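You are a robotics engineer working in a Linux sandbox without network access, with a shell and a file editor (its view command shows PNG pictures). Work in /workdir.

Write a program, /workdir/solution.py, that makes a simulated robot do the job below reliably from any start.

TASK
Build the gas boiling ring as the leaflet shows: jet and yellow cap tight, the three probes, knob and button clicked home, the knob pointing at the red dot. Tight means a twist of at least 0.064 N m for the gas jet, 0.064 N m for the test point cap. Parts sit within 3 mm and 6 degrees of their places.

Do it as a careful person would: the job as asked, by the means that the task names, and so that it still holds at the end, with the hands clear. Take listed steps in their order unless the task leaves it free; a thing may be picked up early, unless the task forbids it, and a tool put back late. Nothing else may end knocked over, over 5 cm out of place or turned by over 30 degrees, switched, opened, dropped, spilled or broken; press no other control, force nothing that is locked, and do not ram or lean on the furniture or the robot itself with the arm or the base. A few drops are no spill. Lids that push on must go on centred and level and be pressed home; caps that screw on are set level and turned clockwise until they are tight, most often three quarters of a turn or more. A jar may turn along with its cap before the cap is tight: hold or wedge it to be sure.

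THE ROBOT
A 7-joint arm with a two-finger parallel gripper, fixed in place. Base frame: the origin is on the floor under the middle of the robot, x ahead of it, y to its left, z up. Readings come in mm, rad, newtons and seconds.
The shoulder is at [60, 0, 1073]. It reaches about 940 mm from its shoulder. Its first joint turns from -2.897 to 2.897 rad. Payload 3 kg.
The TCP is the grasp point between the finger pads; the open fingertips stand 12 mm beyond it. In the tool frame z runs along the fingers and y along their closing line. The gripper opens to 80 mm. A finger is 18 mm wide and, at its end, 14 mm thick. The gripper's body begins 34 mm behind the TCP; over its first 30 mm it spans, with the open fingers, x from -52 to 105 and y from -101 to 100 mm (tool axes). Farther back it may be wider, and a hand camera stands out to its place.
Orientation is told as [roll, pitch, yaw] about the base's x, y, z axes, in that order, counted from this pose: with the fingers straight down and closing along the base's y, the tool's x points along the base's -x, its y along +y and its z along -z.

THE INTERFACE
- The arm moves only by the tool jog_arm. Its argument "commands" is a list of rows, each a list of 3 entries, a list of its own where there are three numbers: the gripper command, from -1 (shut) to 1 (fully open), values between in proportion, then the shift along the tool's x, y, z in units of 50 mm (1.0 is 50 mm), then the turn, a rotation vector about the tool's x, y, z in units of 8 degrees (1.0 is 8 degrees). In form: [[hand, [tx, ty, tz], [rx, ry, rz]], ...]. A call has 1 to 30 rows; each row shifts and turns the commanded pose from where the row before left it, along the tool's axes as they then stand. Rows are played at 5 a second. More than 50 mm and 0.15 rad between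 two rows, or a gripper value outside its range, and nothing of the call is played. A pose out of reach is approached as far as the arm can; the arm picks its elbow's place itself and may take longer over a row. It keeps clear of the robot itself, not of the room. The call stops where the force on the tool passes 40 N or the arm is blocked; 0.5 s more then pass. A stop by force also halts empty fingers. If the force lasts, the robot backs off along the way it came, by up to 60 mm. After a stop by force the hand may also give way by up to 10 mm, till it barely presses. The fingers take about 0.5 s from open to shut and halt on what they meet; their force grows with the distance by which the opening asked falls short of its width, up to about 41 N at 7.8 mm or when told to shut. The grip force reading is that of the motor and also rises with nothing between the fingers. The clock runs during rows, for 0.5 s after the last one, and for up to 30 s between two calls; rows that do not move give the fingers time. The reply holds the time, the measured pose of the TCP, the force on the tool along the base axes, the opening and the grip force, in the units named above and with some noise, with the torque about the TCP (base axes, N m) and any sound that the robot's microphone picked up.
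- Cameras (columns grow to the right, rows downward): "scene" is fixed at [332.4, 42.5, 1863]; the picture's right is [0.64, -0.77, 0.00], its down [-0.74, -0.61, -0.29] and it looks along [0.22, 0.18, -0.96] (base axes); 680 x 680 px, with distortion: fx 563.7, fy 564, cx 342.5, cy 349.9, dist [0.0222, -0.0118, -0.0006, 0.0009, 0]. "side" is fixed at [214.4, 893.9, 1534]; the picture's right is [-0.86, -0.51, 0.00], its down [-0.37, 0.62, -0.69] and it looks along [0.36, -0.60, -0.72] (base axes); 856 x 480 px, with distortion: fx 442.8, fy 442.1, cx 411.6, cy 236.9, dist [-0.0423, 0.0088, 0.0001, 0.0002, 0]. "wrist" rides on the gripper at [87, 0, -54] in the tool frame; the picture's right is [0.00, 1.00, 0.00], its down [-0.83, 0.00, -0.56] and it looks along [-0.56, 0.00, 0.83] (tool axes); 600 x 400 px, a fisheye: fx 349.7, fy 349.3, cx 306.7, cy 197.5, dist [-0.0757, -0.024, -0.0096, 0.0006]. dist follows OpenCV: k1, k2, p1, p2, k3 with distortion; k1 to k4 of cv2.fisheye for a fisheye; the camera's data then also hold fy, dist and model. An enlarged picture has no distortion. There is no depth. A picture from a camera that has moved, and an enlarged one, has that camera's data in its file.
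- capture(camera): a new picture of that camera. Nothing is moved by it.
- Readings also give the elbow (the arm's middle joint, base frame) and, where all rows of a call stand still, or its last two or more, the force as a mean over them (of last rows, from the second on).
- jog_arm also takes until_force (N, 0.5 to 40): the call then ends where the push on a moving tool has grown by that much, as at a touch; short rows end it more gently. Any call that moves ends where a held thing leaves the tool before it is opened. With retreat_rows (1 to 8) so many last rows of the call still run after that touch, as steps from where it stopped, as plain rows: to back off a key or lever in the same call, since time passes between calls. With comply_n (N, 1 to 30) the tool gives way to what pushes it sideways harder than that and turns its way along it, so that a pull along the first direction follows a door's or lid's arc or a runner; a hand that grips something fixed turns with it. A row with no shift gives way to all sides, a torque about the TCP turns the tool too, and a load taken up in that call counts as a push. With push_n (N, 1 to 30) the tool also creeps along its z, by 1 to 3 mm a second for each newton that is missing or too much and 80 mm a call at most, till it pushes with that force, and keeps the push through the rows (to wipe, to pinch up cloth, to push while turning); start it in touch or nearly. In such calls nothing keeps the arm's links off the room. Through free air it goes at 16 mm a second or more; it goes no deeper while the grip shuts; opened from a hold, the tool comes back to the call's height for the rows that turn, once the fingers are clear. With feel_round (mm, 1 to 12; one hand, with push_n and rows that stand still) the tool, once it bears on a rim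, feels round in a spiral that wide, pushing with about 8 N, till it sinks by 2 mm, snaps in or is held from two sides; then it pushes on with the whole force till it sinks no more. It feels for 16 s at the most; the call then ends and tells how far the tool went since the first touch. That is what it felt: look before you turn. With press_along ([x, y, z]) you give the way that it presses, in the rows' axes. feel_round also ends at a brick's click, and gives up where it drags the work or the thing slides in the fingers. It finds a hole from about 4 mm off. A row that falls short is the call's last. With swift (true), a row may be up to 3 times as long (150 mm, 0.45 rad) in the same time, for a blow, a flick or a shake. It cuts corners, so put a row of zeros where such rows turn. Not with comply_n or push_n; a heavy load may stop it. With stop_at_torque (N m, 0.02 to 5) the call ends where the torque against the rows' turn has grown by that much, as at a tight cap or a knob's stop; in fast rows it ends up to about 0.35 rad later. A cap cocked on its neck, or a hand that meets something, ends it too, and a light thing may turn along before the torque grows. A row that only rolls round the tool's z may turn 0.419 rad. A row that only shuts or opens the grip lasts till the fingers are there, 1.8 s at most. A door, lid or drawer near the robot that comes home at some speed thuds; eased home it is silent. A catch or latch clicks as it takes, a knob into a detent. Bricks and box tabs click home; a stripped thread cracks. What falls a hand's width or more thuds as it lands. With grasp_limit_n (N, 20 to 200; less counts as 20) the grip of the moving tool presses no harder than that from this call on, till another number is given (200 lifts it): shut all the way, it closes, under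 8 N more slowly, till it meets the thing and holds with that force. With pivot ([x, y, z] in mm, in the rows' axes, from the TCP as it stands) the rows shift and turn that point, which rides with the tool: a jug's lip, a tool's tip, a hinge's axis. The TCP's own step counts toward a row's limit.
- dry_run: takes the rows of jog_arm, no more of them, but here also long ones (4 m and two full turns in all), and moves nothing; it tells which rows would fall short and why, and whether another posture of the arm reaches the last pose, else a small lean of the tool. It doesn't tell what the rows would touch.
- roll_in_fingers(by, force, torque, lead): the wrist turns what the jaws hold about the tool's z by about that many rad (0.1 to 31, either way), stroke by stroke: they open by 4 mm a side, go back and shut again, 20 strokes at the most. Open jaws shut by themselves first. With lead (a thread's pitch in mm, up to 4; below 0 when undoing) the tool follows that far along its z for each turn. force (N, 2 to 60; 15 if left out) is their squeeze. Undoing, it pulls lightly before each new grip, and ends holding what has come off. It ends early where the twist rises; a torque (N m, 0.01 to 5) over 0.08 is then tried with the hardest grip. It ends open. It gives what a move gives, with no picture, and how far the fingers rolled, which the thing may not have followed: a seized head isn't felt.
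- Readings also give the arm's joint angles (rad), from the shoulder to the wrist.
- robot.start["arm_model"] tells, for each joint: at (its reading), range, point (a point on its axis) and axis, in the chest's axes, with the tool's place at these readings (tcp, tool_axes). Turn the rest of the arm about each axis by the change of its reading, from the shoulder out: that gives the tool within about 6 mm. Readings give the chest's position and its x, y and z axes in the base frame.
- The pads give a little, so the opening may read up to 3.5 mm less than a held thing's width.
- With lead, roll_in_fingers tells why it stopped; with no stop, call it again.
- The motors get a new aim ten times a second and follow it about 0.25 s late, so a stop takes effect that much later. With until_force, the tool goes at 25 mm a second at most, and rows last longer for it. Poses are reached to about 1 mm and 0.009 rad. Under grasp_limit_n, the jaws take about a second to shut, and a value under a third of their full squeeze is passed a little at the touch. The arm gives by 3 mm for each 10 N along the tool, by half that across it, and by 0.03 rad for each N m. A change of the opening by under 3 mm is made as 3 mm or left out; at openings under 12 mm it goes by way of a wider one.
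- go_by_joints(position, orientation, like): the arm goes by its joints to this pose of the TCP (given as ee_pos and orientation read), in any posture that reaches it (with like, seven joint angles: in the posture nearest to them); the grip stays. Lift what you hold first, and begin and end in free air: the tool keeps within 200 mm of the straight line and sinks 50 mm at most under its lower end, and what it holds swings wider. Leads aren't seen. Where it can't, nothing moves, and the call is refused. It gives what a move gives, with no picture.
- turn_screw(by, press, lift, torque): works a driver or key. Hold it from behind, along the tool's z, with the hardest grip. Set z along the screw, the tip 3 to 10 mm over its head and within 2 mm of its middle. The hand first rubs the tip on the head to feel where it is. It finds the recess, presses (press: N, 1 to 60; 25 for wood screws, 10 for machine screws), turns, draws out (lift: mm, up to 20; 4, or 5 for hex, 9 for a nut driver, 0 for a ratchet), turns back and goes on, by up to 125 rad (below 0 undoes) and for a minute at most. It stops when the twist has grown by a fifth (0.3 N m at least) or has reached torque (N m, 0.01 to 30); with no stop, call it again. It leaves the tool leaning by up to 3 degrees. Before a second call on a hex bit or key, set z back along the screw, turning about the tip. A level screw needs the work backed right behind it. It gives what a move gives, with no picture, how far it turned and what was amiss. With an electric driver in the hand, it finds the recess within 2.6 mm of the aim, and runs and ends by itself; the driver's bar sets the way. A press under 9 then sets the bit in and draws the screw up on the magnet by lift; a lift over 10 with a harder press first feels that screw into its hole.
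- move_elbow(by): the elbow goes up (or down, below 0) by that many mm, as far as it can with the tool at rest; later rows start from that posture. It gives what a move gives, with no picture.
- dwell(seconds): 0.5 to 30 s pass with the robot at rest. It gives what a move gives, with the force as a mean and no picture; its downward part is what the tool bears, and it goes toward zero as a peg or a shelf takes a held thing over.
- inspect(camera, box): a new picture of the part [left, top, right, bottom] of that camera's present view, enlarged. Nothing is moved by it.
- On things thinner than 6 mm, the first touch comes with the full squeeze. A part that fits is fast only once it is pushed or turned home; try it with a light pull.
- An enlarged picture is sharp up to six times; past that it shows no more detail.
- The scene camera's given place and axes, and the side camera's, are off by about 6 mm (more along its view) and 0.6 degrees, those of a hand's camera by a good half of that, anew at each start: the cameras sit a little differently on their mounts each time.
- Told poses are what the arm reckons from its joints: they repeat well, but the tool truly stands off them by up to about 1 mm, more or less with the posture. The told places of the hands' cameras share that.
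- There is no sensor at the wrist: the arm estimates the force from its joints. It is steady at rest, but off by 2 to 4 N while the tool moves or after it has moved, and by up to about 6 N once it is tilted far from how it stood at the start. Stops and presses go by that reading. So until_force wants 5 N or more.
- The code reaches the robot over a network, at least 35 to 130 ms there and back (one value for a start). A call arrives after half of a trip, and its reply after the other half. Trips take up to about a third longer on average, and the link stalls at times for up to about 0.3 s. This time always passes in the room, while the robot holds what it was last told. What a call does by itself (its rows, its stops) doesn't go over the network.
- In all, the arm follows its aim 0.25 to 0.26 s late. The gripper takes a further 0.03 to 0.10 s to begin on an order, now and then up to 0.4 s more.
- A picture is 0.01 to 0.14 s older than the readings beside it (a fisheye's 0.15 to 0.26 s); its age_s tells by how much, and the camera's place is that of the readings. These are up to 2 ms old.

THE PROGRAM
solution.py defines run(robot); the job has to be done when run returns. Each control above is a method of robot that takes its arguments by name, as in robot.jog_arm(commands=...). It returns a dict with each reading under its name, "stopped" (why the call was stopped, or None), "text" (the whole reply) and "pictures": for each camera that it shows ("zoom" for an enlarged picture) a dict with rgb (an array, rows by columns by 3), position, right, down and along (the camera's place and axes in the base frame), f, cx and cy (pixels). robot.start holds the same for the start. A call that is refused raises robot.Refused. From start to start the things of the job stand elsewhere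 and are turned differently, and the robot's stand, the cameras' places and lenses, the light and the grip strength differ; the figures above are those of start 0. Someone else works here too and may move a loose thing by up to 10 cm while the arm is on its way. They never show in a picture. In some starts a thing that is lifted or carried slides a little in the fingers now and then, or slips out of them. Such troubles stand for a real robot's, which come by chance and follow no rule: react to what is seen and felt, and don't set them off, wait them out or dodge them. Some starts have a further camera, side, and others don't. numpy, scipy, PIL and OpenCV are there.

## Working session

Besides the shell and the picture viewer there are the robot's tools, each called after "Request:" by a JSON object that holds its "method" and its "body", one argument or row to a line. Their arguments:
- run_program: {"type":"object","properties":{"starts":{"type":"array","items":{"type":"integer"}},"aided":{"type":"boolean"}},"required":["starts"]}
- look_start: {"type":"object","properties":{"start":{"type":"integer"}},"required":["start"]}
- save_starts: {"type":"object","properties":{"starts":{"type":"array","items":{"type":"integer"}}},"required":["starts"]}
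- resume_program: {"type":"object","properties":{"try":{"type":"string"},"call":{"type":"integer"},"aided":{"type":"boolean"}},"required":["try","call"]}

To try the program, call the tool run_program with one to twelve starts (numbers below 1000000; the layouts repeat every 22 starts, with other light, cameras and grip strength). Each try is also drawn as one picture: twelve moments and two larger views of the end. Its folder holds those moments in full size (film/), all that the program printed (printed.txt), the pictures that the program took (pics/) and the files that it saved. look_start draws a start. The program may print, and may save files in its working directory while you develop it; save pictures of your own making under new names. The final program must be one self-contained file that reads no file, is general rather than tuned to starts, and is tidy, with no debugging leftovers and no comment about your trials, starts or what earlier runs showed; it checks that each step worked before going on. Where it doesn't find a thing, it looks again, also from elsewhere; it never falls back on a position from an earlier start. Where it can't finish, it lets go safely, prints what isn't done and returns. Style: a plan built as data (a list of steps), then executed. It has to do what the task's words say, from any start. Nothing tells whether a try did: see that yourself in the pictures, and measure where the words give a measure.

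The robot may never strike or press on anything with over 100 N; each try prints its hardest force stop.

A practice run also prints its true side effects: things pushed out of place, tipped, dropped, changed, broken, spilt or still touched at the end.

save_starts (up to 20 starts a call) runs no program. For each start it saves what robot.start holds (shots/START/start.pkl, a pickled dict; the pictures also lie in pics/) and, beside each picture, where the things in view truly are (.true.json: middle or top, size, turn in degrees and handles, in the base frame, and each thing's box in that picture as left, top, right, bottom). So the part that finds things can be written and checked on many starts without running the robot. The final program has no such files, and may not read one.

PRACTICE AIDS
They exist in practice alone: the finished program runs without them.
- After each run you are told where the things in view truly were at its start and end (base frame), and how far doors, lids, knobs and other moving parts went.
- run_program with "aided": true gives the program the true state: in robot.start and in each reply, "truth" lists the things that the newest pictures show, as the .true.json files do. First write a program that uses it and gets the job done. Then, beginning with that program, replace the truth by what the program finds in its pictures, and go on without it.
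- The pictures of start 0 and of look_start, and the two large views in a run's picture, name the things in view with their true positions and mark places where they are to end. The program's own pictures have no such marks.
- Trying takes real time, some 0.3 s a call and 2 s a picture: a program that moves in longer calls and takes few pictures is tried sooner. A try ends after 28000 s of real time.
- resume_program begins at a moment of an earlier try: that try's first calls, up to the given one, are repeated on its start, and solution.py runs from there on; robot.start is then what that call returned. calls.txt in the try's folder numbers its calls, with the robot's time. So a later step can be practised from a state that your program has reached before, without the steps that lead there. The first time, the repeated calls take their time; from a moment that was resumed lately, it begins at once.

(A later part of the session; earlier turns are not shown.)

Request:
{"method": "run_program", "body": {
  "starts": [110,115,116,117,118,119,120,121]
}}

```text
start 110: the program ran to its end; ended at 1260 s after 574 calls; force stops 0; side effects: none; picture: runs/063_start110/film.png
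truly, at the start (base frame, mm): gas boiling ring middle [679.0, 239.0, 788.0], turned -96.0 degrees; spill ring middle [699.0, 573.0, 757.0], turned -87.0 degrees; burner body middle [473.0, 680.0, 767.0], turned -10.0 degrees; flame ring middle [546.0, 584.0, 757.0], turned -156.0 degrees; burner cap middle [505.0, 467.0, 756.0], turned 43.0 degrees; pan rest middle [749.0, 45.0, 787.0], turned 2.0 degrees; pan rest middle [751.0, -15.0, 787.0], turned 2.0 degrees; pan rest middle [753.0, -75.0, 787.0], turned 2.0 degrees; pan rest middle [754.0, -135.0, 787.0], turned 2.0 degrees; knob bezel middle [587.0, -238.0, 744.0], turned -38.0 degrees; gas jet middle [687.0, -148.0, 755.0], turned 91.0 degrees; igniter middle [653.0, -17.0, 774.0], turned -88.0 degrees; thermocouple middle [654.0, -72.0, 776.0], turned -88.0 degrees; pilot burner middle [651.0, 38.0, 773.0], turned -88.0 degrees; gas knob middle [509.0, -42.0, 762.0], turned 125.0 degrees; spark button middle [600.0, -99.0, 756.0], turned -88.0 degrees
truly, at the end (base frame, mm): gas boiling ring middle [679.0, 239.0, 788.0], turned -96.0 degrees; spill ring middle [695.0, 237.0, 819.0], turned 20.0 degrees; burner body middle [695.0, 237.0, 832.0], turned -143.0 degrees; flame ring middle [694.0, 236.0, 856.0], turned -173.0 degrees; burner cap middle [694.0, 237.0, 868.0], turned -72.0 degrees; pan rest middle [743.0, 177.0, 849.0], turned -51.0 degrees; pan rest middle [754.0, 286.0, 849.0], turned 39.0 degrees; pan rest middle [645.0, 297.0, 849.0], turned 129.0 degrees; pan rest middle [634.0, 188.0, 849.0], turned -141.0 degrees; knob bezel middle [558.0, 250.0, 814.0], turned 53.0 degrees; gas jet middle [694.0, 237.0, 832.0], turned -172.0 degrees; igniter middle [698.0, 281.0, 837.0], turned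 -179.0 degrees; thermocouple middle [650.0, 241.0, 838.0], turned -61.0 degrees; pilot burner middle [690.0, 193.0, 835.0], turned 14.0 degrees; gas knob middle [558.0, 251.0, 833.0], turned -97.0 degrees; spark button middle [550.0, 171.0, 822.0], turned 169.0 degrees
knob bezel: the knob bezel is no longer where it was seen
The boiling ring is built.

start 115: the program ran to its end; ended at 1241 s after 566 calls; force stops 0; side effects: none; picture: runs/063_start115/film.png
truly, at the start (base frame, mm): gas boiling ring middle [567.0, 293.0, 788.0], turned -93.0 degrees; spill ring middle [596.0, 628.0, 757.0], turned 76.0 degrees; burner body middle [376.0, 668.0, 767.0], turned -178.0 degrees; flame ring middle [436.0, 564.0, 757.0], turned 85.0 degrees; burner cap middle [378.0, 478.0, 752.0], turned -65.0 degrees; pan rest middle [638.0, 75.0, 787.0], turned 0.0 degrees; pan rest middle [638.0, 15.0, 787.0], turned 0.0 degrees; pan rest middle [638.0, -45.0, 787.0], turned 0.0 degrees; pan rest middle [638.0, -105.0, 787.0], turned 0.0 degrees; knob bezel middle [467.0, -181.0, 744.0], turned 8.0 degrees; gas jet middle [645.0, -191.0, 747.0], turned -37.0 degrees; igniter middle [540.0, 15.0, 774.0], turned -90.0 degrees; thermocouple middle [540.0, -40.0, 776.0], turned -90.0 degrees; pilot burner middle [540.0, 70.0, 773.0], turned -90.0 degrees; gas knob middle [384.0, -44.0, 761.0], turned -67.0 degrees; spark button middle [485.0, -65.0, 756.0], turned -90.0 degrees
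truly, at the end (base frame, mm): gas boiling ring middle [566.0, 293.0, 788.0], turned -93.0 degrees; spill ring middle [581.0, 291.0, 819.0], turned 173.0 degrees; burner body middle [581.0, 291.0, 832.0], turned 42.0 degrees; flame ring middle [581.0, 291.0, 856.0], turned 102.0 degrees; burner cap middle [582.0, 292.0, 868.0], turned 173.0 degrees; pan rest middle [633.0, 234.0, 849.0], turned -48.0 degrees; pan rest middle [639.0, 344.0, 849.0], turned 42.0 degrees; pan rest middle [529.0, 349.0, 849.0], turned 132.0 degrees; pan rest middle [524.0, 240.0, 849.0], turned -138.0 degrees; knob bezel middle [445.0, 299.0, 814.0], turned -99.0 degrees; gas jet middle [581.0, 292.0, 832.0], turned 9.0 degrees; igniter middle [584.0, 336.0, 837.0], turned 172.0 degrees; thermocouple middle [537.0, 294.0, 838.0], turned 160.0 degrees; pilot burner middle [579.0, 248.0, 835.0], turned 17.0 degrees; gas knob middle [444.0, 299.0, 833.0], turned -93.0 degrees; spark button middle [440.0, 219.0, 822.0], turned -141.0 degrees
gas jet: the arm does not reach the place
The boiling ring is built.

start 116: the program ran to its end; ended at 1669 s after 456 calls; force stops 0; side effects: none; picture: runs/063_start116/film.png
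truly, at the start (base frame, mm): gas boiling ring middle [578.0, 348.0, 788.0], turned -86.0 degrees; spill ring middle [604.0, 604.0, 757.0], turned -82.0 degrees; burner body middle [376.0, 649.0, 762.0], turned 80.0 degrees; flame ring middle [453.0, 643.0, 757.0], turned -94.0 degrees; burner cap middle [409.0, 535.0, 756.0], turned 110.0 degrees; pan rest middle [649.0, 116.0, 787.0], turned -9.0 degrees; pan rest middle [640.0, 56.0, 787.0], turned -9.0 degrees; pan rest middle [631.0, -3.0, 787.0], turned -9.0 degrees; pan rest middle [621.0, -62.0, 787.0], turned -9.0 degrees; knob bezel middle [442.0, 119.0, 752.0], turned 66.0 degrees; gas jet middle [520.0, -147.0, 747.0], turned -115.0 degrees; igniter middle [543.0, 72.0, 774.0], turned -99.0 degrees; thermocouple middle [534.0, 18.0, 776.0], turned -99.0 degrees; pilot burner middle [551.0, 126.0, 773.0], turned -99.0 degrees; gas knob middle [379.0, 43.0, 760.0], turned -120.0 degrees; spark button middle [476.0, 2.0, 756.0], turned -99.0 degrees
truly, at the end (base frame, mm): gas boiling ring middle [578.0, 347.0, 788.0], turned -86.0 degrees; spill ring middle [541.0, 207.0, 808.0], turned -173.0 degrees; burner body middle [376.0, 649.0, 762.0], turned 80.0 degrees; flame ring middle [453.0, 643.0, 757.0], turned -94.0 degrees; burner cap middle [409.0, 535.0, 756.0], turned 110.0 degrees; pan rest middle [651.0, 117.0, 787.0], turned -9.0 degrees; pan rest middle [641.0, 57.0, 787.0], turned -9.0 degrees; pan rest middle [631.0, -2.0, 787.0], turned -9.0 degrees; pan rest middle [622.0, -61.0, 787.0], turned -9.0 degrees; knob bezel middle [443.0, 120.0, 752.0], turned 66.0 degrees; gas jet middle [593.0, 348.0, 832.0], turned 18.0 degrees; igniter middle [590.0, 392.0, 837.0], turned 177.0 degrees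; thermocouple middle [549.0, 345.0, 838.0], turned -144.0 degrees; pilot burner middle [596.0, 305.0, 835.0], turned 27.0 degrees; gas knob middle [380.0, 44.0, 760.0], turned -119.0 degrees; spark button middle [476.0, 2.0, 756.0], turned -99.0 degrees
spill ring: the spill ring stays 3.2 mm over its seat
spill ring: the arm was stopped: stopped in row 7: the held thing left the tool; the commanded pose is now the measured one
spill ring: the spill ring is no longer where it was seen
spill ring: the spill ring is no longer where it was seen
spill ring: the fingers shut on 0.0 mm, not on the spill ring
spill ring: the spill ring is no longer where it was seen
spill ring: the fingers shut on 0.0 mm, not on the spill ring
spill ring: the fingers shut on 0.0 mm, not on the spill ring
spill ring: the spill ring is no longer where it was seen
spill ring: the spill ring is no longer where it was seen
spill ring: the fingers shut on 0.0 mm, not on the spill ring
spill ring: the spill ring is no longer where it was seen
spill ring: the spill ring is no longer where it was seen
spill ring: the spill ring is no longer where it was seen
spill ring: the spill ring is no longer where it was seen
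spill ring: the spill ring is no longer where it was seen
Not done: spill ring, burner body, flame ring, burner cap, pan rest 1, pan rest 2, pan rest 3, pan rest 4, knob bezel, gas knob, spark button

start 117: the program ran to its end; ended at 1169 s after 553 calls; force stops 0; side effects: none; picture: runs/063_start117/film.png
truly, at the start (base frame, mm): gas boiling ring middle [587.0, -243.0, 788.0], turned -139.0 degrees; spill ring middle [864.0, -57.0, 757.0], turned -137.0 degrees; burner body middle [788.0, 163.0, 767.0], turned 35.0 degrees; flame ring middle [712.0, 78.0, 757.0], turned 15.0 degrees; burner cap middle [619.0, -7.0, 756.0], turned -178.0 degrees; pan rest middle [527.0, -473.0, 787.0], turned -42.0 degrees; pan rest middle [486.0, -517.0, 787.0], turned -42.0 degrees; pan rest middle [446.0, -562.0, 787.0], turned -42.0 degrees; pan rest middle [406.0, -606.0, 787.0], turned -42.0 degrees; knob bezel middle [391.0, -328.0, 752.0], turned -149.0 degrees; gas jet middle [295.0, -549.0, 755.0], turned -11.0 degrees; igniter middle [414.0, -451.0, 774.0], turned -132.0 degrees; thermocouple middle [377.0, -492.0, 776.0], turned -132.0 degrees; pilot burner middle [451.0, -410.0, 773.0], turned -132.0 degrees; gas knob middle [285.0, -428.0, 762.0], turned 103.0 degrees; spark button middle [312.0, -483.0, 756.0], turned 85.0 degrees
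truly, at the end (base frame, mm): gas boiling ring middle [587.0, -243.0, 788.0], turned -139.0 degrees; spill ring middle [597.0, -256.0, 819.0], turned -56.0 degrees; burner body middle [597.0, -255.0, 832.0], turned -57.0 degrees; flame ring middle [596.0, -255.0, 856.0], turned -23.0 degrees; burner cap middle [597.0, -255.0, 868.0], turned 127.0 degrees; pan rest middle [591.0, -332.0, 849.0], turned -94.0 degrees; pan rest middle [674.0, -260.0, 849.0], turned -4.0 degrees; pan rest middle [602.0, -177.0, 849.0], turned 86.0 degrees; pan rest middle [519.0, -249.0, 849.0], turned 176.0 degrees; knob bezel middle [506.0, -151.0, 814.0], turned 136.0 degrees; gas jet middle [596.0, -255.0, 832.0], turned -52.0 degrees; igniter middle [630.0, -226.0, 837.0], turned 132.0 degrees; thermocouple middle [568.0, -221.0, 838.0], turned -63.0 degrees; pilot burner middle [563.0, -283.0, 835.0], turned -48.0 degrees; gas knob middle [507.0, -151.0, 833.0], turned -139.0 degrees; spark button middle [446.0, -203.0, 822.0], turned 7.0 degrees
gas jet: the gas jet is not seen in the fingers
The boiling ring is built.

start 118: the program ran to its end; ended at 1236 s after 570 calls; force stops 0; side effects: none; picture: runs/063_start118/film.png
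truly, at the start (base frame, mm): gas boiling ring middle [365.0, 560.0, 788.0], turned -52.0 degrees; spill ring middle [177.0, 788.0, 757.0], turned 46.0 degrees; burner body middle [-92.0, 806.0, 762.0], turned -168.0 degrees; flame ring middle [71.0, 700.0, 757.0], turned -45.0 degrees; burner cap middle [124.0, 597.0, 756.0], turned -9.0 degrees; pan rest middle [587.0, 497.0, 787.0], turned 44.0 degrees; pan rest middle [629.0, 454.0, 787.0], turned 44.0 degrees; pan rest middle [671.0, 411.0, 787.0], turned 44.0 degrees; pan rest middle [713.0, 368.0, 787.0], turned 44.0 degrees; knob bezel middle [593.0, 121.0, 744.0], turned 57.0 degrees; gas jet middle [730.0, 314.0, 749.0], turned 55.0 degrees; igniter middle [558.0, 386.0, 774.0], turned -46.0 degrees; thermocouple middle [597.0, 346.0, 776.0], turned -46.0 degrees; pilot burner middle [520.0, 425.0, 773.0], turned -46.0 degrees; gas knob middle [510.0, 268.0, 762.0], turned 0.0 degrees; spark button middle [575.0, 290.0, 756.0], turned -46.0 degrees
truly, at the end (base frame, mm): gas boiling ring middle [365.0, 560.0, 788.0], turned -52.0 degrees; spill ring middle [377.0, 570.0, 819.0], turned 161.0 degrees; burner body middle [377.0, 570.0, 832.0], turned 151.0 degrees; flame ring middle [377.0, 570.0, 856.0], turned -55.0 degrees; burner cap middle [377.0, 571.0, 868.0], turned -32.0 degrees; pan rest middle [453.0, 559.0, 849.0], turned -7.0 degrees; pan rest middle [387.0, 646.0, 849.0], turned 83.0 degrees; pan rest middle [300.0, 579.0, 849.0], turned 173.0 degrees; pan rest middle [366.0, 492.0, 849.0], turned -97.0 degrees; knob bezel middle [269.0, 485.0, 814.0], turned -79.0 degrees; gas jet middle [376.0, 569.0, 832.0], turned -97.0 degrees; igniter middle [350.0, 604.0, 837.0], turned -18.0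 degrees; thermocouple middle [342.0, 542.0, 838.0], turned -144.0 degrees; pilot burner middle [403.0, 535.0, 835.0], turned 51.0 degrees; gas knob middle [268.0, 485.0, 833.0], turned -51.0 degrees; spark button middle [317.0, 422.0, 822.0], turned 54.0 degrees
gas jet: the fingers shut on 0.0 mm, not on the gas jet
The boiling ring is built.

start 119: the program ran to its end; ended at 1210 s after 572 calls; force stops 0; side effects: none; picture: runs/063_start119/film.png
truly, at the start (base frame, mm): gas boiling ring middle [519.0, 268.0, 788.0], turned 89.0 degrees; spill ring middle [597.0, 551.0, 757.0], turned -92.0 degrees; burner body middle [448.0, 752.0, 762.0], turned 94.0 degrees; flame ring middle [415.0, 551.0, 757.0], turned -63.0 degrees; burner cap middle [375.0, 461.0, 752.0], turned 85.0 degrees; pan rest middle [670.0, 36.0, 787.0], turned -6.0 degrees; pan rest middle [664.0, -24.0, 787.0], turned -6.0 degrees; pan rest middle [658.0, -83.0, 787.0], turned -6.0 degrees; pan rest middle [652.0, -143.0, 787.0], turned -6.0 degrees; knob bezel middle [518.0, 79.0, 752.0], turned -68.0 degrees; gas jet middle [403.0, -208.0, 747.0], turned -112.0 degrees; igniter middle [566.0, -14.0, 774.0], turned -96.0 degrees; thermocouple middle [561.0, -68.0, 776.0], turned -96.0 degrees; pilot burner middle [572.0, 41.0, 773.0], turned -96.0 degrees; gas knob middle [413.0, 45.0, 760.0], turned -53.0 degrees; spark button middle [503.0, -88.0, 756.0], turned -96.0 degrees
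truly, at the end (base frame, mm): gas boiling ring middle [519.0, 267.0, 788.0], turned 89.0 degrees; spill ring middle [504.0, 268.0, 819.0], turned -149.0 degrees; burner body middle [505.0, 269.0, 832.0], turned 170.0 degrees; flame ring middle [505.0, 269.0, 856.0], turned -158.0 degrees; burner cap middle [505.0, 268.0, 868.0], turned -20.0 degrees; pan rest middle [451.0, 324.0, 849.0], turned 134.0 degrees; pan rest middle [448.0, 215.0, 849.0], turned -136.0 degrees; pan rest middle [558.0, 211.0, 849.0], turned -46.0 degrees; pan rest middle [560.0, 322.0, 849.0], turned 44.0 degrees; knob bezel middle [641.0, 265.0, 814.0], turned 33.0 degrees; gas jet middle [504.0, 268.0, 832.0], turned 10.0 degrees; igniter middle [503.0, 224.0, 837.0], turned 179.0 degrees; thermocouple middle [548.0, 267.0, 838.0], turned -149.0 degrees; pilot burner middle [505.0, 312.0, 835.0], turned 20.0 degrees; gas knob middle [641.0, 264.0, 833.0], turned 89.0 degrees; spark button middle [643.0, 344.0, 822.0], turned 163.0 degrees
gas jet: the gas jet is not seen in the fingers
The boiling ring is built.

start 120: the program ran to its end; ended at 1382 s after 609 calls; force stops 0; side effects: none; picture: runs/063_start120/film.png
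truly, at the start (base frame, mm): gas boiling ring middle [560.0, 230.0, 788.0], turned -92.0 degrees; spill ring middle [597.0, 545.0, 757.0], turned -90.0 degrees; burner body middle [497.0, 773.0, 762.0], turned 17.0 degrees; flame ring middle [424.0, 533.0, 757.0], turned 50.0 degrees; burner cap middle [416.0, 408.0, 754.0], turned -158.0 degrees; pan rest middle [668.0, 17.0, 787.0], turned -4.0 degrees; pan rest middle [664.0, -42.0, 787.0], turned -4.0 degrees; pan rest middle [659.0, -102.0, 787.0], turned -4.0 degrees; pan rest middle [655.0, -162.0, 787.0], turned -4.0 degrees; knob bezel middle [461.0, 40.0, 752.0], turned -13.0 degrees; gas jet middle [536.0, -165.0, 755.0], turned 84.0 degrees; igniter middle [566.0, -35.0, 774.0], turned -94.0 degrees; thermocouple middle [561.0, -90.0, 776.0], turned -94.0 degrees; pilot burner middle [570.0, 20.0, 773.0], turned -94.0 degrees; gas knob middle [398.0, -35.0, 758.0], turned 95.0 degrees; spark button middle [505.0, -111.0, 756.0], turned -94.0 degrees
truly, at the end (base frame, mm): gas boiling ring middle [559.0, 229.0, 788.0], turned -92.0 degrees; spill ring middle [574.0, 228.0, 819.0], turned -39.0 degrees; burner body middle [574.0, 228.0, 832.0], turned -174.0 degrees; flame ring middle [574.0, 229.0, 856.0], turned 47.0 degrees; burner cap middle [573.0, 228.0, 868.0], turned 60.0 degrees; pan rest middle [627.0, 172.0, 849.0], turned -47.0 degrees; pan rest middle [631.0, 282.0, 849.0], turned 43.0 degrees; pan rest middle [521.0, 286.0, 849.0], turned 133.0 degrees; pan rest middle [517.0, 176.0, 849.0], turned -137.0 degrees; knob bezel middle [437.0, 235.0, 814.0], turned -145.0 degrees; gas jet middle [574.0, 229.0, 832.0], turned 163.0 degrees; igniter middle [576.0, 273.0, 837.0], turned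 173.0 degrees; thermocouple middle [530.0, 231.0, 838.0], turned 174.0 degrees; pilot burner middle [572.0, 185.0, 835.0], turned 4.0 degrees; gas knob middle [437.0, 234.0, 833.0], turned -91.0 degrees; spark button middle [434.0, 154.0, 822.0], turned -152.0 degrees
burner cap: it has left its place
The boiling ring is built.

start 121: the program ran to its end; ended at 1146 s after 541 calls; force stops 0; side effects: none; picture: runs/063_start121/film.png
truly, at the start (base frame, mm): gas boiling ring middle [669.0, 240.0, 788.0], turned -90.0 degrees; spill ring middle [703.0, 563.0, 757.0], turned -22.0 degrees; burner body middle [505.0, 724.0, 762.0], turned 101.0 degrees; flame ring middle [485.0, 557.0, 754.0], turned 120.0 degrees; burner cap middle [486.0, 451.0, 749.0], turned -136.0 degrees; pan rest middle [746.0, 39.0, 787.0], turned 3.0 degrees; pan rest middle [750.0, -21.0, 787.0], turned 3.0 degrees; pan rest middle [753.0, -81.0, 787.0], turned 3.0 degrees; pan rest middle [757.0, -141.0, 787.0], turned 3.0 degrees; knob bezel middle [492.0, -133.0, 749.0], turned 174.0 degrees; gas jet middle [694.0, -175.0, 755.0], turned 29.0 degrees; igniter middle [651.0, -27.0, 774.0], turned -87.0 degrees; thermocouple middle [655.0, -82.0, 776.0], turned -87.0 degrees; pilot burner middle [648.0, 28.0, 773.0], turned -87.0 degrees; gas knob middle [544.0, -48.0, 762.0], turned 44.0 degrees; spark button middle [647.0, -119.0, 756.0], turned -3.0 degrees
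truly, at the end (base frame, mm): gas boiling ring middle [668.0, 240.0, 788.0], turned -90.0 degrees; spill ring middle [682.0, 241.0, 819.0], turned 86.0 degrees; burner body middle [682.0, 240.0, 832.0], turned 171.0 degrees; flame ring middle [682.0, 240.0, 856.0], turned 178.0 degrees; burner cap middle [682.0, 240.0, 868.0], turned -158.0 degrees; pan rest middle [737.0, 185.0, 849.0], turned -45.0 degrees; pan rest middle [737.0, 295.0, 849.0], turned 45.0 degrees; pan rest middle [628.0, 295.0, 849.0], turned 135.0 degrees; pan rest middle [627.0, 185.0, 849.0], turned -135.0 degrees; knob bezel middle [546.0, 240.0, 814.0], turned 166.0 degrees; gas jet middle [683.0, 240.0, 832.0], turned -89.0 degrees; igniter middle [683.0, 284.0, 837.0], turned -1.0 degrees; thermocouple middle [639.0, 240.0, 838.0], turned -52.0 degrees; pilot burner middle [683.0, 196.0, 835.0], turned 4.0 degrees; gas knob middle [546.0, 240.0, 833.0], turned -91.0 degrees; spark button middle [545.0, 160.0, 822.0], turned -3.0 degrees
The boiling ring is built.
```

```bash
cd /workdir; awk '/STEP pilot burner/{f=1} f' runs/063_start116/trace.txt | cut -c1-200 | head -150
```

```text
[202] STEP pilot burner True clock 567 real 1046
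[204]   refine spill ring True 0.55 at [606.3 604.1 756.4] tilt 0
[204]   plan cost 1.4 at [-81.4  21.8  22.5] hold lean 0 tool x [ 0.3 -0.9 -0. ] z [ 0.  0. -1.]
[207]   refine spill ring True 0.51 at [606.2 604.  756.3] tilt 1
[207]   plan cost 1.5 at [-21.8  81.4  22.5] hold lean 0 tool x [ 0.3 -0.9 -0. ] z [-0.  0. -1.]
[212]   lower 0.2 [-0.1 -0. ] F [0.4, -1.4, 0.6]
[213]   grasp 2.4/4.2 gap 16 skew 0.0 [ -0.7 -84.3  22.9]
[216]   gauge [-1.8  0.8  2.1] [-1.6  0.2 -0. ] 0.26 0.47 n46 at [597.6 348.7 889.9] tilt 2
[216]      base 0.43 [ 0.4  0.  -0.1]
[222]   lower 0.2 [-0.2 -1. ] F [1.2, -0.9, -2.1]
[223]   gauge [ 0.   0.3 -0.1] [-0.2  0.  -0. ] 0.42 0.42 n46 at [594.2 347.3 831.4] tilt 0
[223]      base 0.36 [-0.4  0.2 -0.3]
[227]     jog_arm {'until_force': 7.0} [585.8, 431.8, 834.8] F [0.2, -0.7, -0.5] w 2.4 ['stopped in row 4: touch']
[227]   lower 5.2 [-0.1  0. ] F [0.2, -0.7, -0.5]
[230]   lower 5.2 [0.5 0.4] F [-2.3, -3.4, 13.5]
[230] HITCH the spill ring stays 3.2 mm over its seat
[231]   RECOVERED True
[234]   gauge [0.1 0.3 4.3] [-1.1 -0.2  0. ] 0.16 0.46 n46 at [509.2 146.5 840.8] tilt 1
[235]     jog_arm {} [521.3, 273.2, 908.4] F [0.9, -0.8, -0.4] w 0.0 ['stopped in row 7: the held thing left the tool']
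[235] HITCH the arm was stopped: stopped in row 7: the held thing left the tool; the commanded pose is now the measured one
[237]   RECOVERED False
[237]   REVIEWED ['spill ring', 'burner body', 'flame ring']
[239]   refine spill ring True 0.30 at [542.5 211.6 799.9] tilt 145
[239]   plan none
[239]   HALT [597.1 595.6 831.2] [-0.   1.   0.2]
[239]   plan cost 33.9 at [ 3.8  1.7 -2.9] hold lean 143 tool x [0. 1. 0.] z [-0.2 -0.  -1. ]
[242]   refine spill ring False 0.30 at [542.5 211.6 799.9] tilt 145
[244]   refine spill ring False 0.30 at [542.5 211.6 799.9] tilt 145
[244] HITCH the spill ring is no longer where it was seen
[246]   RECOVERED False
[246]   REVIEWED ['spill ring', 'burner body', 'flame ring']
[248]   refine spill ring False 0.30 at [542.5 211.6 799.9] tilt 145
[250] find_parts 49s wanted 1 found 1
[250]       spill ring 0.26 at [541.6 209.3 806.2] tilt 146
[252]   refine spill ring True 0.38 at [541.8 214.9 796.5] tilt 144
[254]   refine spill ring True 0.36 at [541.9 214.9 796.7] tilt 144
[254]   plan none
[254]   HALT [598.8 595.8 831.2] [-0.2  0.9  0.2]
[254]   plan cost 34.9 at [1.4 0.7 0.4] hold lean 145 tool x [0. 1. 0.] z [-0.2  0.  -1. ]
[257]     move_elbow {} [555.1, 212.2, 857.7] F [0.3, -0.9, 0.5] w 23.0 []
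[259]   refine spill ring True 0.29 at [549.6 239.2 831.7] tilt 145
[259]   plan cost 25.1 at [ 1.5 -0.   5.7] hold lean 145 tool x [-0.3  1.   0. ] z [ 0. -0. -1.]
[262]   refine spill ring False 0.29 at [549.6 239.2 831.7] tilt 145
[266]   refine spill ring False 0.29 at [549.6 239.2 831.7] tilt 145
[266] HITCH the spill ring is no longer where it was seen
[267] MEMORY 394
[268]   RECOVERED False
[268]   REVIEWED ['spill ring', 'burner body', 'flame ring']
[270]   refine spill ring False 0.29 at [549.6 239.2 831.7] tilt 145
[272] find_parts 49s wanted 1 found 1
[272]       spill ring 0.44 at [541.5 206.4 805.1] tilt 142
[275]   refine spill ring True 0.42 at [542.9 206.  806.5] tilt 142
[275]   plan none
[275]   HALT [597.6 595.6 831.2] [-0.1  1.   0.2]
[275]   plan cost 30.7 at [ 4.   1.7 -2.7] hold lean 141 tool x [0. 1. 0.] z [-0.2  0.  -1. ]
[278]   refine spill ring True 0.21 at [542.1 206.1 807.4] tilt 142
[278]   plan cost 30.3 at [ 4.   1.7 -2.7] hold lean 141 tool x [0. 1. 0.] z [-0.2 -0.  -1. ]
[283]   lower -0.5 [-0.  -0.4] F [1.1, -1.2, -0.6]
[284] HITCH the fingers shut on 0.0 mm, not on the spill ring
[286]   RECOVERED False
[286]   REVIEWED ['spill ring', 'burner body', 'flame ring']
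[288]   refine spill ring True 0.38 at [542.6 206.  806.6] tilt 142
[288]   plan none
[288]   HALT [597.6 595.6 831.2] [-0.1  1.   0.2]
[288]   plan cost 32.7 at [ 4.   1.7 -2.7] hold lean 141 tool x [-0.  1.  0.] z [-0.2  0.  -1. ]
[291]   refine spill ring False 0.38 at [542.6 206.  806.6] tilt 142
[293]   refine spill ring False 0.38 at [542.6 206.  806.6] tilt 142
[293] HITCH the spill ring is no longer where it was seen
[295]   RECOVERED False
[295]   REVIEWED ['spill ring', 'burner body', 'flame ring']
[297]   refine spill ring True 0.43 at [543.2 206.6 806.5] tilt 142
[297]   plan none
[297]   HALT [597.5 595.6 831.2] [-0.1  1.   0.2]
[297]   plan cost 32.7 at [ 4.   1.7 -2.7] hold lean 141 tool x [-0.  1.  0.] z [-0.2  0.  -1. ]
[300]   refine spill ring True 0.23 at [542.3 206.3 807.4] tilt 142
[300]   plan cost 32.3 at [ 4.   1.7 -2.7] hold lean 141 tool x [-0.  1.  0.] z [-0.2  0.  -1. ]
[305]   lower 0.4 [-0.1 -0.6] F [1.0, -0.1, -1.2]
[306] HITCH the fingers shut on 0.0 mm, not on the spill ring
[308]   RECOVERED False
[308]   REVIEWED ['spill ring', 'burner body', 'flame ring']
[310]   refine spill ring True 0.43 at [542.9 206.5 806.3] tilt 142
[310]   plan none
[310]   HALT [597.6 595.6 831.2] [-0.1  1.   0.2]
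[310]   plan cost 34.8 at [ 4.   1.7 -2.7] hold lean 141 tool x [-0.  1.  0.] z [-0.2  0.  -1. ]
[313]   refine spill ring False 0.43 at [542.9 206.5 806.3] tilt 142
[316]   refine spill ring True 0.36 at [542.5 205.8 808. ] tilt 142
[316]   plan cost 32.8 at [ 4.   1.7 -2.7] hold lean 141 tool x [0. 1. 0.] z [-0.2  0.  -1. ]
[322]   lower -0.0 [ 0.6 -0.4] F [1.4, -0.6, -0.2]
[323] HITCH the fingers shut on 0.0 mm, not on the spill ring
[325]   RECOVERED False
[325]   REVIEWED ['spill ring', 'burner body', 'flame ring']
[327]   refine spill ring True 0.43 at [543.  206.4 806.6] tilt 142
[327]   plan none
[327]   HALT [597.6 595.6 831.2] [-0.1  1.   0.2]
[327]   plan cost 36.5 at [ 4.4 -4.2 -4.3] hold lean 139 tool x [-0.3  1.   0. ] z [ 0.4  0.1 -0.9]
[330]   refine spill ring False 0.43 at [543.  206.4 806.6] tilt 142
[333]   refine spill ring True 0.37 at [542.7 205.8 807.7] tilt 142
[333]   plan cost 36.0 at [ 4.   1.7 -2.7] hold lean 141 tool x [0. 1. 0.] z [-0.2  0.  -1. ]
[336]     move_elbow {} [556.2, 202.2, 873.0] F [1.2, -0.8, -0.7] w 13.9 []
[338]   refine spill ring False 0.37 at [542.7 205.8 807.7] tilt 142
[340]   refine spill ring False 0.37 at [542.7 205.8 807.7] tilt 142
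[340] HITCH the spill ring is no longer where it was seen
[342]   RECOVERED False
[342]   REVIEWED ['spill ring', 'burner body', 'flame ring']
[344]   refine spill ring True 0.43 at [542.8 206.3 806.7] tilt 142
[344]   plan none
[344]   HALT [597.6 595.6 831.2] [-0.1  1.   0.2]
[344]   plan cost 36.5 at [ 4.4 -4.2 -4.3] hold lean 139 tool x [-0.3  1.  -0. ] z [ 0.4  0.1 -0.9]
[347]   refine spill ring False 0.43 at [542.8 206.3 806.7] tilt 142
[350]   refine spill ring False 0.43 at [542.8 206.3 806.7] tilt 142
[350] HITCH the spill ring is no longer where it was seen
[352]   RECOVERED False
[352]   REVIEWED ['spill ring', 'burner body', 'flame ring']
[354]   refine spill ring True 0.37 at [541.6 214.9 796.5] tilt 144
[354]   plan none
[354]   HALT [596.9 599.1 811.6] [-0.   0.6 -0.8]
[354]   plan cost 32.7 at [ 3.6  1.7 -3. ] hold lean 145 tool x [-0. -1. -0.] z [-0.2  0.  -1. ]
[357]   refine spill ring False 0.37 at [541.6 214.9 796.5] tilt 144
[359]   refine spill ring True 0.40 at [542.9 206.5 807.3] tilt 142
[359]   plan cost 21.2 at [ 2.3 -0.  -0.3] hold lean 157 tool x [-0.  -1.  -0.3] z [ 0.   0.3 -1. ]
[362]   refine spill ring False 0.40 at [542.9 206.5 807.3] tilt 142
[364]   refine spill ring True 0.40 at [541.8 206.4 807.3] tilt 142
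[364]   plan cost 20.6 at [ 2.3 -0.  -0.3] hold lean 157 tool x [-0.  -1.  -0.3] z [ 0.   0.3 -1. ]
[369]   lower 0.3 [-0.5  0.2] F [0.3, -0.8, 0.6]
[370] HITCH the fingers shut on 0.0 mm, not on the spill ring
[372]   RECOVERED False
[372]   REVIEWED ['spill ring', 'burner body', 'flame ring']
[374]   refine spill ring True 0.37 at [541.7 215.  796.7] tilt 144
[374]   plan none
[374]   HALT [598.8 595.8 831.2] [-0.2  0.9  0.2]
[374]   plan cost 34.9 at [1.4 0.7 0.4] hold lean 145 tool x [0. 1. 0.] z [-0.2 -0.  -1. ]
[378]   refine spill ring True 0.24 at [550.  240.2 830.2] tilt 146
[378]   plan cost 26.1 at [1.5 0.  5.7] hold lean 146 tool x [-0.3  1.  -0. ] z [ 0. -0. -1.]
[381]   refine spill ring False 0.24 at [550.  240.2 830.2] tilt 146
[383]   refine spill ring False 0.24 at [550.  240.2 830.2] tilt 146
[383] HITCH the spill ring is no longer where it was seen
[384] MEMORY 416
[385]   RECOVERED False
[385]   REVIEWED ['spill ring', 'burner body', 'flame ring']
[387]   refine spill ring False 0.24 at [550.  240.2 830.2] tilt 146
[389] find_parts 39s wanted 1 found 1
[389]       spill ring 0.23 at [539.9 213.  792.3] tilt 149
[391]   refine spill ring False 0.23 at [539.9 213.  792.3] tilt 149
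[404] find_parts 40s wanted 1 found 1
[404]       spill ring 0.44 at [542.3 208.  805.4] tilt 139
[406]   refine spill ring False 0.44 at [542.3 208.  805.4] tilt 139
[408] find_parts 38s wanted 1 found 1
[408]       spill ring 0.43 at [542.  206.2 806.2] tilt 142
[411]   refine spill ring False 0.43 at [542.  206.2 806.2] tilt 142
[413] find_parts 36s wanted 1 found 1
```

View /workdir/runs/063_start116/film.png

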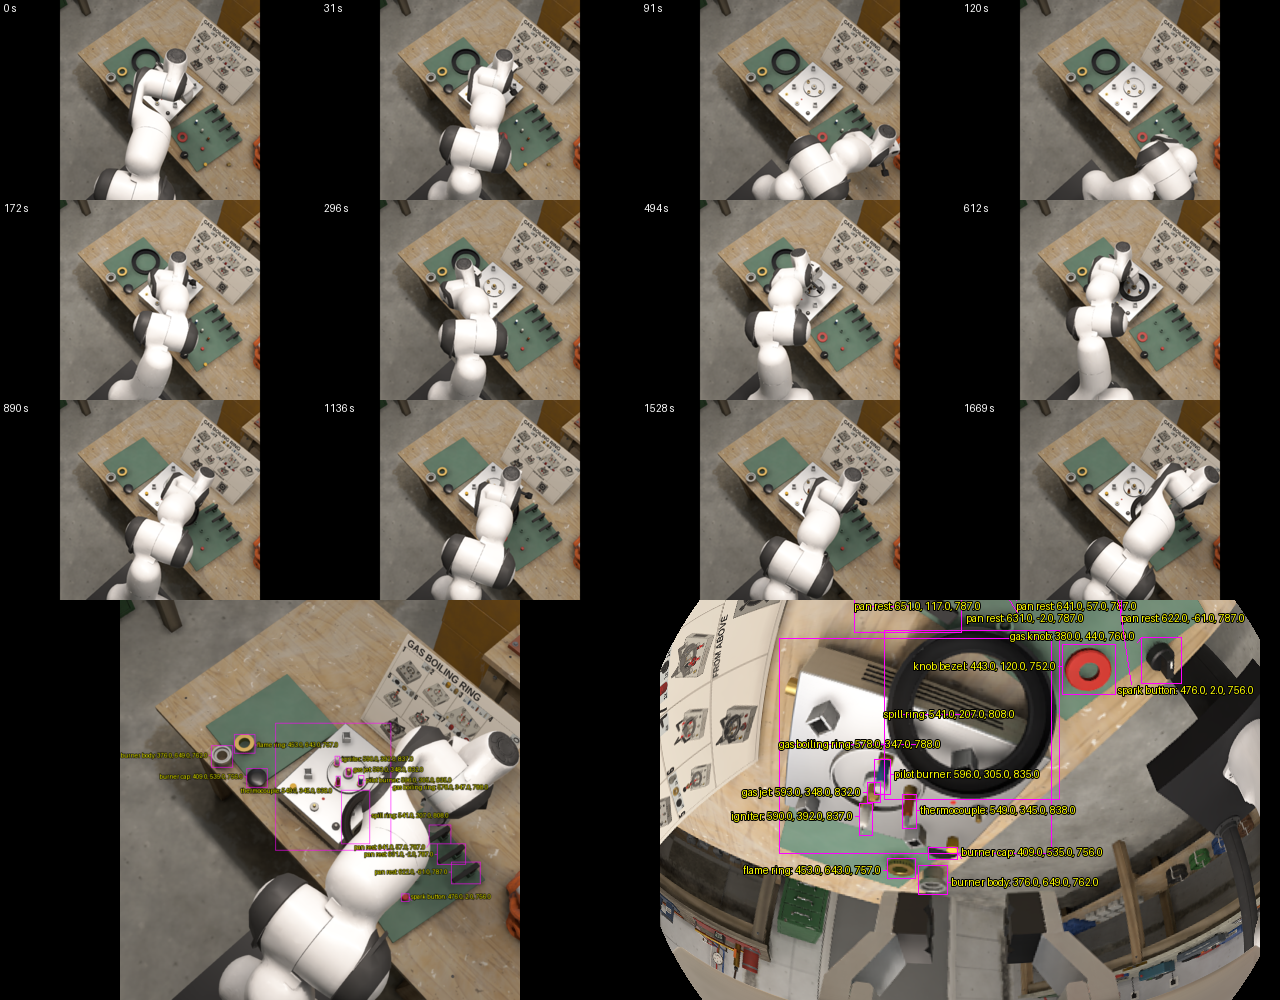

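```bash
cd /workdir && cat src/g_parts.py; PYTHONPATH=dev:$PYTHONPATH python dev/show.py runs/063_start116 216,223,234,239,242,275,278,288 4 450
```

```text
# ---------------------------------------------------------------- the parts and the ways to hold them

STANCES = np.array([spin(Z, yaw) @ spin(Y, lean) @ spin(X, cant) @ DOWN for yaw in circle(24)
                    for lean in np.radians([0, -15, 15, -25, 25, -35, 35, -45, 45])
                    for cant in (0, -0.25, 0.25, -0.48, 0.48)])


@dataclass(eq=False)
class Hold:
    """The tool's pose in a part's frame, the part's width there, how poor a hold it is, and the jaws' spare room.

    A makeshift hold has an entry of its own: the fingers come down askew, and turn the part as they shut."""
    at: np.ndarray
    width: float
    cost: float
    gap: float = 16
    entry: np.ndarray = None

    @property
    def opening(self):
        return min(self.width + self.gap, 80)

    def tools(self, part):
        """Where the tool may go to take the part."""
        return part.pose @ (part.kind.spins @ self.at if self.entry is None else self.entry[None])

    def spares(self, mesh):
        """Whether the open hand keeps clear of the part itself."""
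        x, y, z = apply(inverse(self.at), mesh.cloud(4.0)).T
        return z.min() > -32 and not np.any((np.abs(x) < 12.5) & (np.abs(y) > self.opening / 2 - 3) & (z < 13.5))


def holds(width, band, best, turns=(0,), aside=0.0, offsets=(0,), leans=(0, 15, 25, 35, 45, 55), cost=0.0,
          above=-np.inf):
    """The holds across a band of a part's height, with the hand leaning about the jaws' closing line."""
    found = []
    line = np.linspace(*band, 41)[:, None] * Z
    for lean, offset, height in itertools.product(np.unique([leans, np.negative(leans)]), offsets,
                                                  np.arange(best - 9, best + 10, 1.5)):
        at = pose((offset, 0, height)) @ spin(Y, np.radians(lean)) @ DOWN
        x, _, z = apply(inverse(at), line).T
        touch = np.mean((np.abs(x) < 8.5) & (z > -5.5) & (z < 11)) * (band[1] - band[0])
        if touch >= 3 and apply(at, fingers(0).corners)[:, 2].min() > above:
            poor = (cost + 6 / touch + (lean / 30) ** 2 + 0.02 * abs(lean)
                    + 0.15 * abs(offset) + 0.08 * abs(height - best))
            found += [Hold(spot(0, aside, 0, turn) @ at, width, poor) for turn in turns]
    return found


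def pinch(kind, turns, point, faces, within):
    """For the tool so turned in a part's frame, with a point of the part at those places within the pads: its poses
    as it comes, its poses once the part has turned one of the faces to the pads, the part's widths, and that turn."""
    cloud, closing = kind.mesh.cloud(2.5) - point, turns[:, :3, 1]
    cloud = cloud[np.linalg.norm(cloud, axis=1) < 45].astype(np.float32)
    x, y, z = (np.float32(turns[:, :3, axis]) @ cloud.T + np.float32(within[:, [axis]]) for axis in range(3))
    met = (np.abs(x) < 9.5) & (np.abs(z) < 11.7)
    low, high = np.min(y, axis=1, where=met, initial=0), np.max(y, axis=1, where=met, initial=0)
    lines = faces[np.argmax(closing @ faces.T, axis=1)]
    skews = np.arccos(np.clip(dot(lines, closing), -1, 1))
    entries, ats = turns.copy(), turns.copy()
    squaring = Rotation.from_rotvec(unit(np.cross(closing, lines)) * skews[:, None])
    ats[:, :3, :3] = squaring.as_matrix() @ turns[:, :3, :3]
    middles = point + closing * (low + high)[:, None] / 2
    for tools in (entries, ats):
        tools[:, :3, 3] = middles - np.einsum('nij,nj->ni', tools[:, :3, :3], within)
    return entries, ats, 4 * np.ceil((high - low) / 4), skews


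@functools.lru_cache(4)
def makeshift(kind, *turn):
    """Batches of holds from any side on a part that lies so turned; they serve to move it out of a tight place."""
    lie, alone, found = pose(turn=turn), Relief(-200), []
    alone.add(kind.mesh, lie)
    down = unit(STANCES[:, 2, :3] * [-1, 0, -1])
    tips = np.max(down @ fingers(0).corners.T, axis=1)
    for (point, faces), depth in itertools.product(kind.pinches, (9, 4.8, 2.5)):
        within = down * (tips - depth)[:, None]
        entries, ats, widths, skews = pinch(kind, inverse(lie) @ STANCES, point, faces, within)
        costs = (16 + 6 * skews + 4 * (1 + STANCES[:, 2, 2]) + 8 * STANCES[:, 2, 1] ** 2 + 6 / depth
                 + 0.04 * np.linalg.norm(point - kind.mesh.middle))
        sound = (widths < 70) & (skews < np.where(widths > 44, 0.3, 1.1)) & (np.abs(within[:, 0]) < 7.6)
        for gap, width in itertools.product((14, 7), np.unique(widths[sound])):
            which = np.flatnonzero(sound & (widths == width))
            found += [Hold(ats[index], width, costs[index] + 28 / gap, gap, entries[index])
                      for index in which[alone.hand_room(lie @ entries[which], width + gap, 2, 3) > 0]]
    return batched(found, 200)


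def batched(holds, size):
    """The holds in batches of one width and opening each, the best first."""
    batches = []
    for _, group in itertools.groupby(sorted(holds, key=lambda hold: (hold.width, hold.gap, hold.cost)),
                                      lambda hold: (hold.width, hold.gap)):
        group = list(group)
        batches += [tuple(group[first:first + size]) for first in range(0, len(group), size)]
    return sorted(batches, key=lambda batch: batch[0].cost)


@dataclass(eq=False)
class Kind:
    """A sort of part: z is its axis, and its foot is at z = 0."""
    name: str
    paint: str
    mesh: Mesh
    holds: list
    falls: tuple
    order: int = 0
    holder: Mesh = None
    stub: Mesh = None
    share: float = 0.5
    prone_holds: list = ()
    pinches: list = ()

    def __post_init__(self):
        self.batches, self.prone_batches = batched(self.holds, 12), batched(self.prone_holds, 48)
        self.least = max(0.96 * min(hold.width for hold in self.holds) - 3.7, 1)
        self.twists = [spin(Z, angle / self.order) for angle in circle(3)] if self.order > 1 else [np.eye(4)]
        self.spins = np.array([spin(Z, angle) for angle in circle(self.order or 24)])
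        height, foot = self.mesh.corners[:, 2].max(), self.mesh.corners[self.mesh.corners[:, 2] < 0.1, 0].max()
        self.tipping = np.arctan2(foot, self.mesh.core(200)[:, 2].mean())
        faces = np.array([level(angle) for angle in circle(48)] + [Z, -Z] * (not self.holder))
        self.pinches = self.pinches or [(share * height * Z, faces) for share in (0.15, 0.3, 0.45, 0.6, 0.8)]

    def colour(self, height):
        """The paint to know it by at that height; white does not stand out over the base's steel."""
        return 'steel' if self.paint == 'white' and height > BENCH_HEIGHT + 50 else self.paint

    def shown(self, T):
        """What is to be seen of it on the bench, where it stands in a holder if it needs one."""
        return self.stub if self.holder and T[2, 2] > 0.9 else self.mesh

    def squared(self, T):
        """The same pose of a round part, turned about its axis so that its y lies level."""
        return T if self.order else T @ spin(Z, heading(T[2, :2]))

    @functools.cache
    def lies(self, fallen, flat=True):
        """The ways it may be turned as it rests on the bench, on its foot or otherwise."""
        if fallen:
            ways = circle(0 if flat else 6 if self.order == 1 else 2) + np.pi / 2
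            tilts = [np.eye(4)] + [spin(level(way), angle) for way in ways for angle in (0.3, 0.6)]
            return [spin(Z, yaw) @ tilt @ fall for fall in self.falls for tilt in tilts
                    for yaw in circle(1 if (tilt @ fall)[2, 2] < -0.99 and not self.order else 24)]
        tilts = [np.eye(4)] + [spin(level(way), 0.3) for way in circle(0 if flat else 6)]
        return [tilt @ spin(Z, yaw / (self.order or 1)) for tilt in tilts
                for yaw in circle(24 // self.order if self.order else 1)]


def bored(radius, height, bevel):
    return lathe([(0, 10), (4.3, 10), (4.3, 1), (5.3, 0), (radius, 0), (radius, height - bevel),
                  (radius - bevel, height), (0, height)], 24)


def probe(name, paint, tip):
    sleeve = [(6, 11.6), (6, 38), (4, 41), *tip]
    return Kind(name, paint, Mesh(lathe([(0, 0), (4.5, 0), (4.5, 11.6), *sleeve], 16)),
                holds(12, (12, 38), 33, leans=(0, 15, 30, 45)) + holds(12, (12, 38), 28, **LYING), (ON_SIDE,),
                holder=PROBE_HOLDER, stub=Mesh(lathe([(0, 11.6), *sleeve], 16)), share=0.3)


def pan_rest(foot):
    return Mesh(block((-7, 7), (-7, 7), (foot, 80.5)),
                prism([(-73.9, 72), (-7, 58.9), (-7, 80.6), (-70.8, 80.6), (-73.9, 78.7)], -6, 6, spin(X, np.pi / 2)))


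def prone_holds(mesh):
    """The holds on a pan rest that lies on its side: across its post, and across the depth of its arm."""
    arm, across = pose((0, 0, 73), -np.pi / 2 * Y) @ spin(Z, np.pi / 2), (np.pi / 2, -np.pi / 2)
    flat = dict(offsets=(-9.5, -7.5, 7.5, 9.5), leans=(65, 90), cost=3.0)
    found = holds(14, (10, 58), 38, across, **LYING) + holds(14, (0, 58), 18, across, **flat)
    found += [Hold(arm @ hold.at, hold.width, hold.cost + abs(hold.at[2, 3] - 40) / 20)
              for best in (34, 52) for hold in holds(14, (25, 72), best, BOTH_WAYS, **flat)]
    return [hold for hold in found if hold.spares(mesh)]


ON_SIDE, UPSIDE_DOWN = spin(Y, np.pi / 2), spin(Y, np.pi)
LYING = dict(offsets=(-10, -8.5, -7, -5.5, -4, 4, 5.5, 7, 8.5, 10), leans=(*range(30, 66, 5), 90), cost=1.0)
AT_ARMS_LENGTH = dict(offsets=(-11, -8, -4, 4, 8, 11), leans=(42, 50), cost=2.0)
BOTH_WAYS = (0, np.pi)

YELLOW_CAP = Kind('test point cap', 'yellow', Mesh(bored(9, 15, 1)),
                  holds(18, (0, 14), 15) + holds(18, (0, 14), 12, **LYING), (ON_SIDE, UPSIDE_DOWN))
JET = Kind('gas jet', 'brass',
           Mesh(lathe([(0, 10), (4.3, 10), (4.3, 1), (5.3, 0), (8.5, 0), (8.5, 16), (4, 20), (0, 20)], 6)),
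           holds(16, (0, 16), 14) + holds(16, (0, 16), 12, **LYING), (ON_SIDE,), 6)
IGNITER = probe('igniter', 'white', [(1, 41), (1, 53), (0, 53)])
THERMOCOUPLE = probe('thermocouple', 'copper', [(2.6, 41), (2.6, 50), (1.2, 56), (0, 56)])
PILOT = probe('pilot burner', 'blue', [(6, 47.1), (6, 50), (0, 50)])
SPILL_RING = Kind('spill ring', 'black', Mesh(lathe([(60.8, 0), (86.7, 0), (86.7, 17.6), (82, 17.6), (82, 2.8),
                                                     (64.75, 2.8), (64.75, 6.2), (60.8, 6.2)], 48)),
                  holds(4.2, (3, 17.6), 19.5, BOTH_WAYS, aside=84.3, leans=(0, 15, 30), above=7.4), (UPSIDE_DOWN,))
BODY = Kind('burner body', 'steel', Mesh(lathe([(15.5, 0), (21, 0), (21, 26), (23, 34), (29, 34), (29, 44), (23.7, 44),
                                                (22.5, 42.8), (22.5, 36), (15.5, 36)])),
            holds(58, (34, 44), 42) + holds(58, (34, 44), 42, **AT_ARMS_LENGTH), (spin(Y, 1.33), UPSIDE_DOWN))
FLAME_RING = Kind('flame ring', 'brass',
                  Mesh(lathe([(16, 0), (21, 0), (21, 7), (29, 7), (29, 19), (17, 19), (16, 18)])),
                  holds(58, (7, 19), 19.5) + holds(58, (7, 19), 19.5, **AT_ARMS_LENGTH), (UPSIDE_DOWN,))
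BURNER_CAP = Kind('burner cap', 'black',
                  Mesh(lathe([(0, 0), (15, 0), (15, 5.7), (29, 5.7), (29, 13.2), (18, 15.5), (0, 16)])),
                  holds(58, (5.7, 13.2), 16.5), (UPSIDE_DOWN,))
PAN_REST = Kind('pan rest', 'black', pan_rest(0), holds(14, (30, 80.5), 73, BOTH_WAYS),
                (spin(X, np.pi / 2), spin(X, -np.pi / 2), spin(Y, -0.82)), 1, REST_HOLDER, pan_rest(22),
                prone_holds=prone_holds(pan_rest(0)),
                pinches=[(height * Z, np.array([X, -X, Y, -Y])) for height in range(5, 78, 12)]
                + [(73 * Z - along * X, np.array([Z, -Z, Y, -Y])) for along in range(20, 70, 12)])
BEZEL = Kind('knob bezel', 'red', Mesh(lathe([(12.5, 0), (28, 0), (28, 6), (26, 8), (12.5, 8)])),
             holds(56, (0, 6), 12.8), (UPSIDE_DOWN,))
KNOB = Kind('gas knob', 'black', Mesh(bored(20, 13, 2), block((-5, 5), (-18.6, 18.6), (13, 28.2)),
                                      block((-1.6, 1.6), (3.9, 17.1), (28, 28.3))),
            holds(10, (13, 28.2), 26, (np.pi / 2, -np.pi / 2), above=14)
            + holds(40, (0, 11), 14, circle(12), leans=(0, 20), cost=1.5),
            (spin(Y, 2.25), spin(Y, -2.25), UPSIDE_DOWN), 1)
BUTTON = Kind('spark button', 'red', Mesh(bored(9, 16, 2)),
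              holds(18, (0, 14), 15) + holds(18, (0, 14), 12, **LYING), (ON_SIDE, UPSIDE_DOWN))
```

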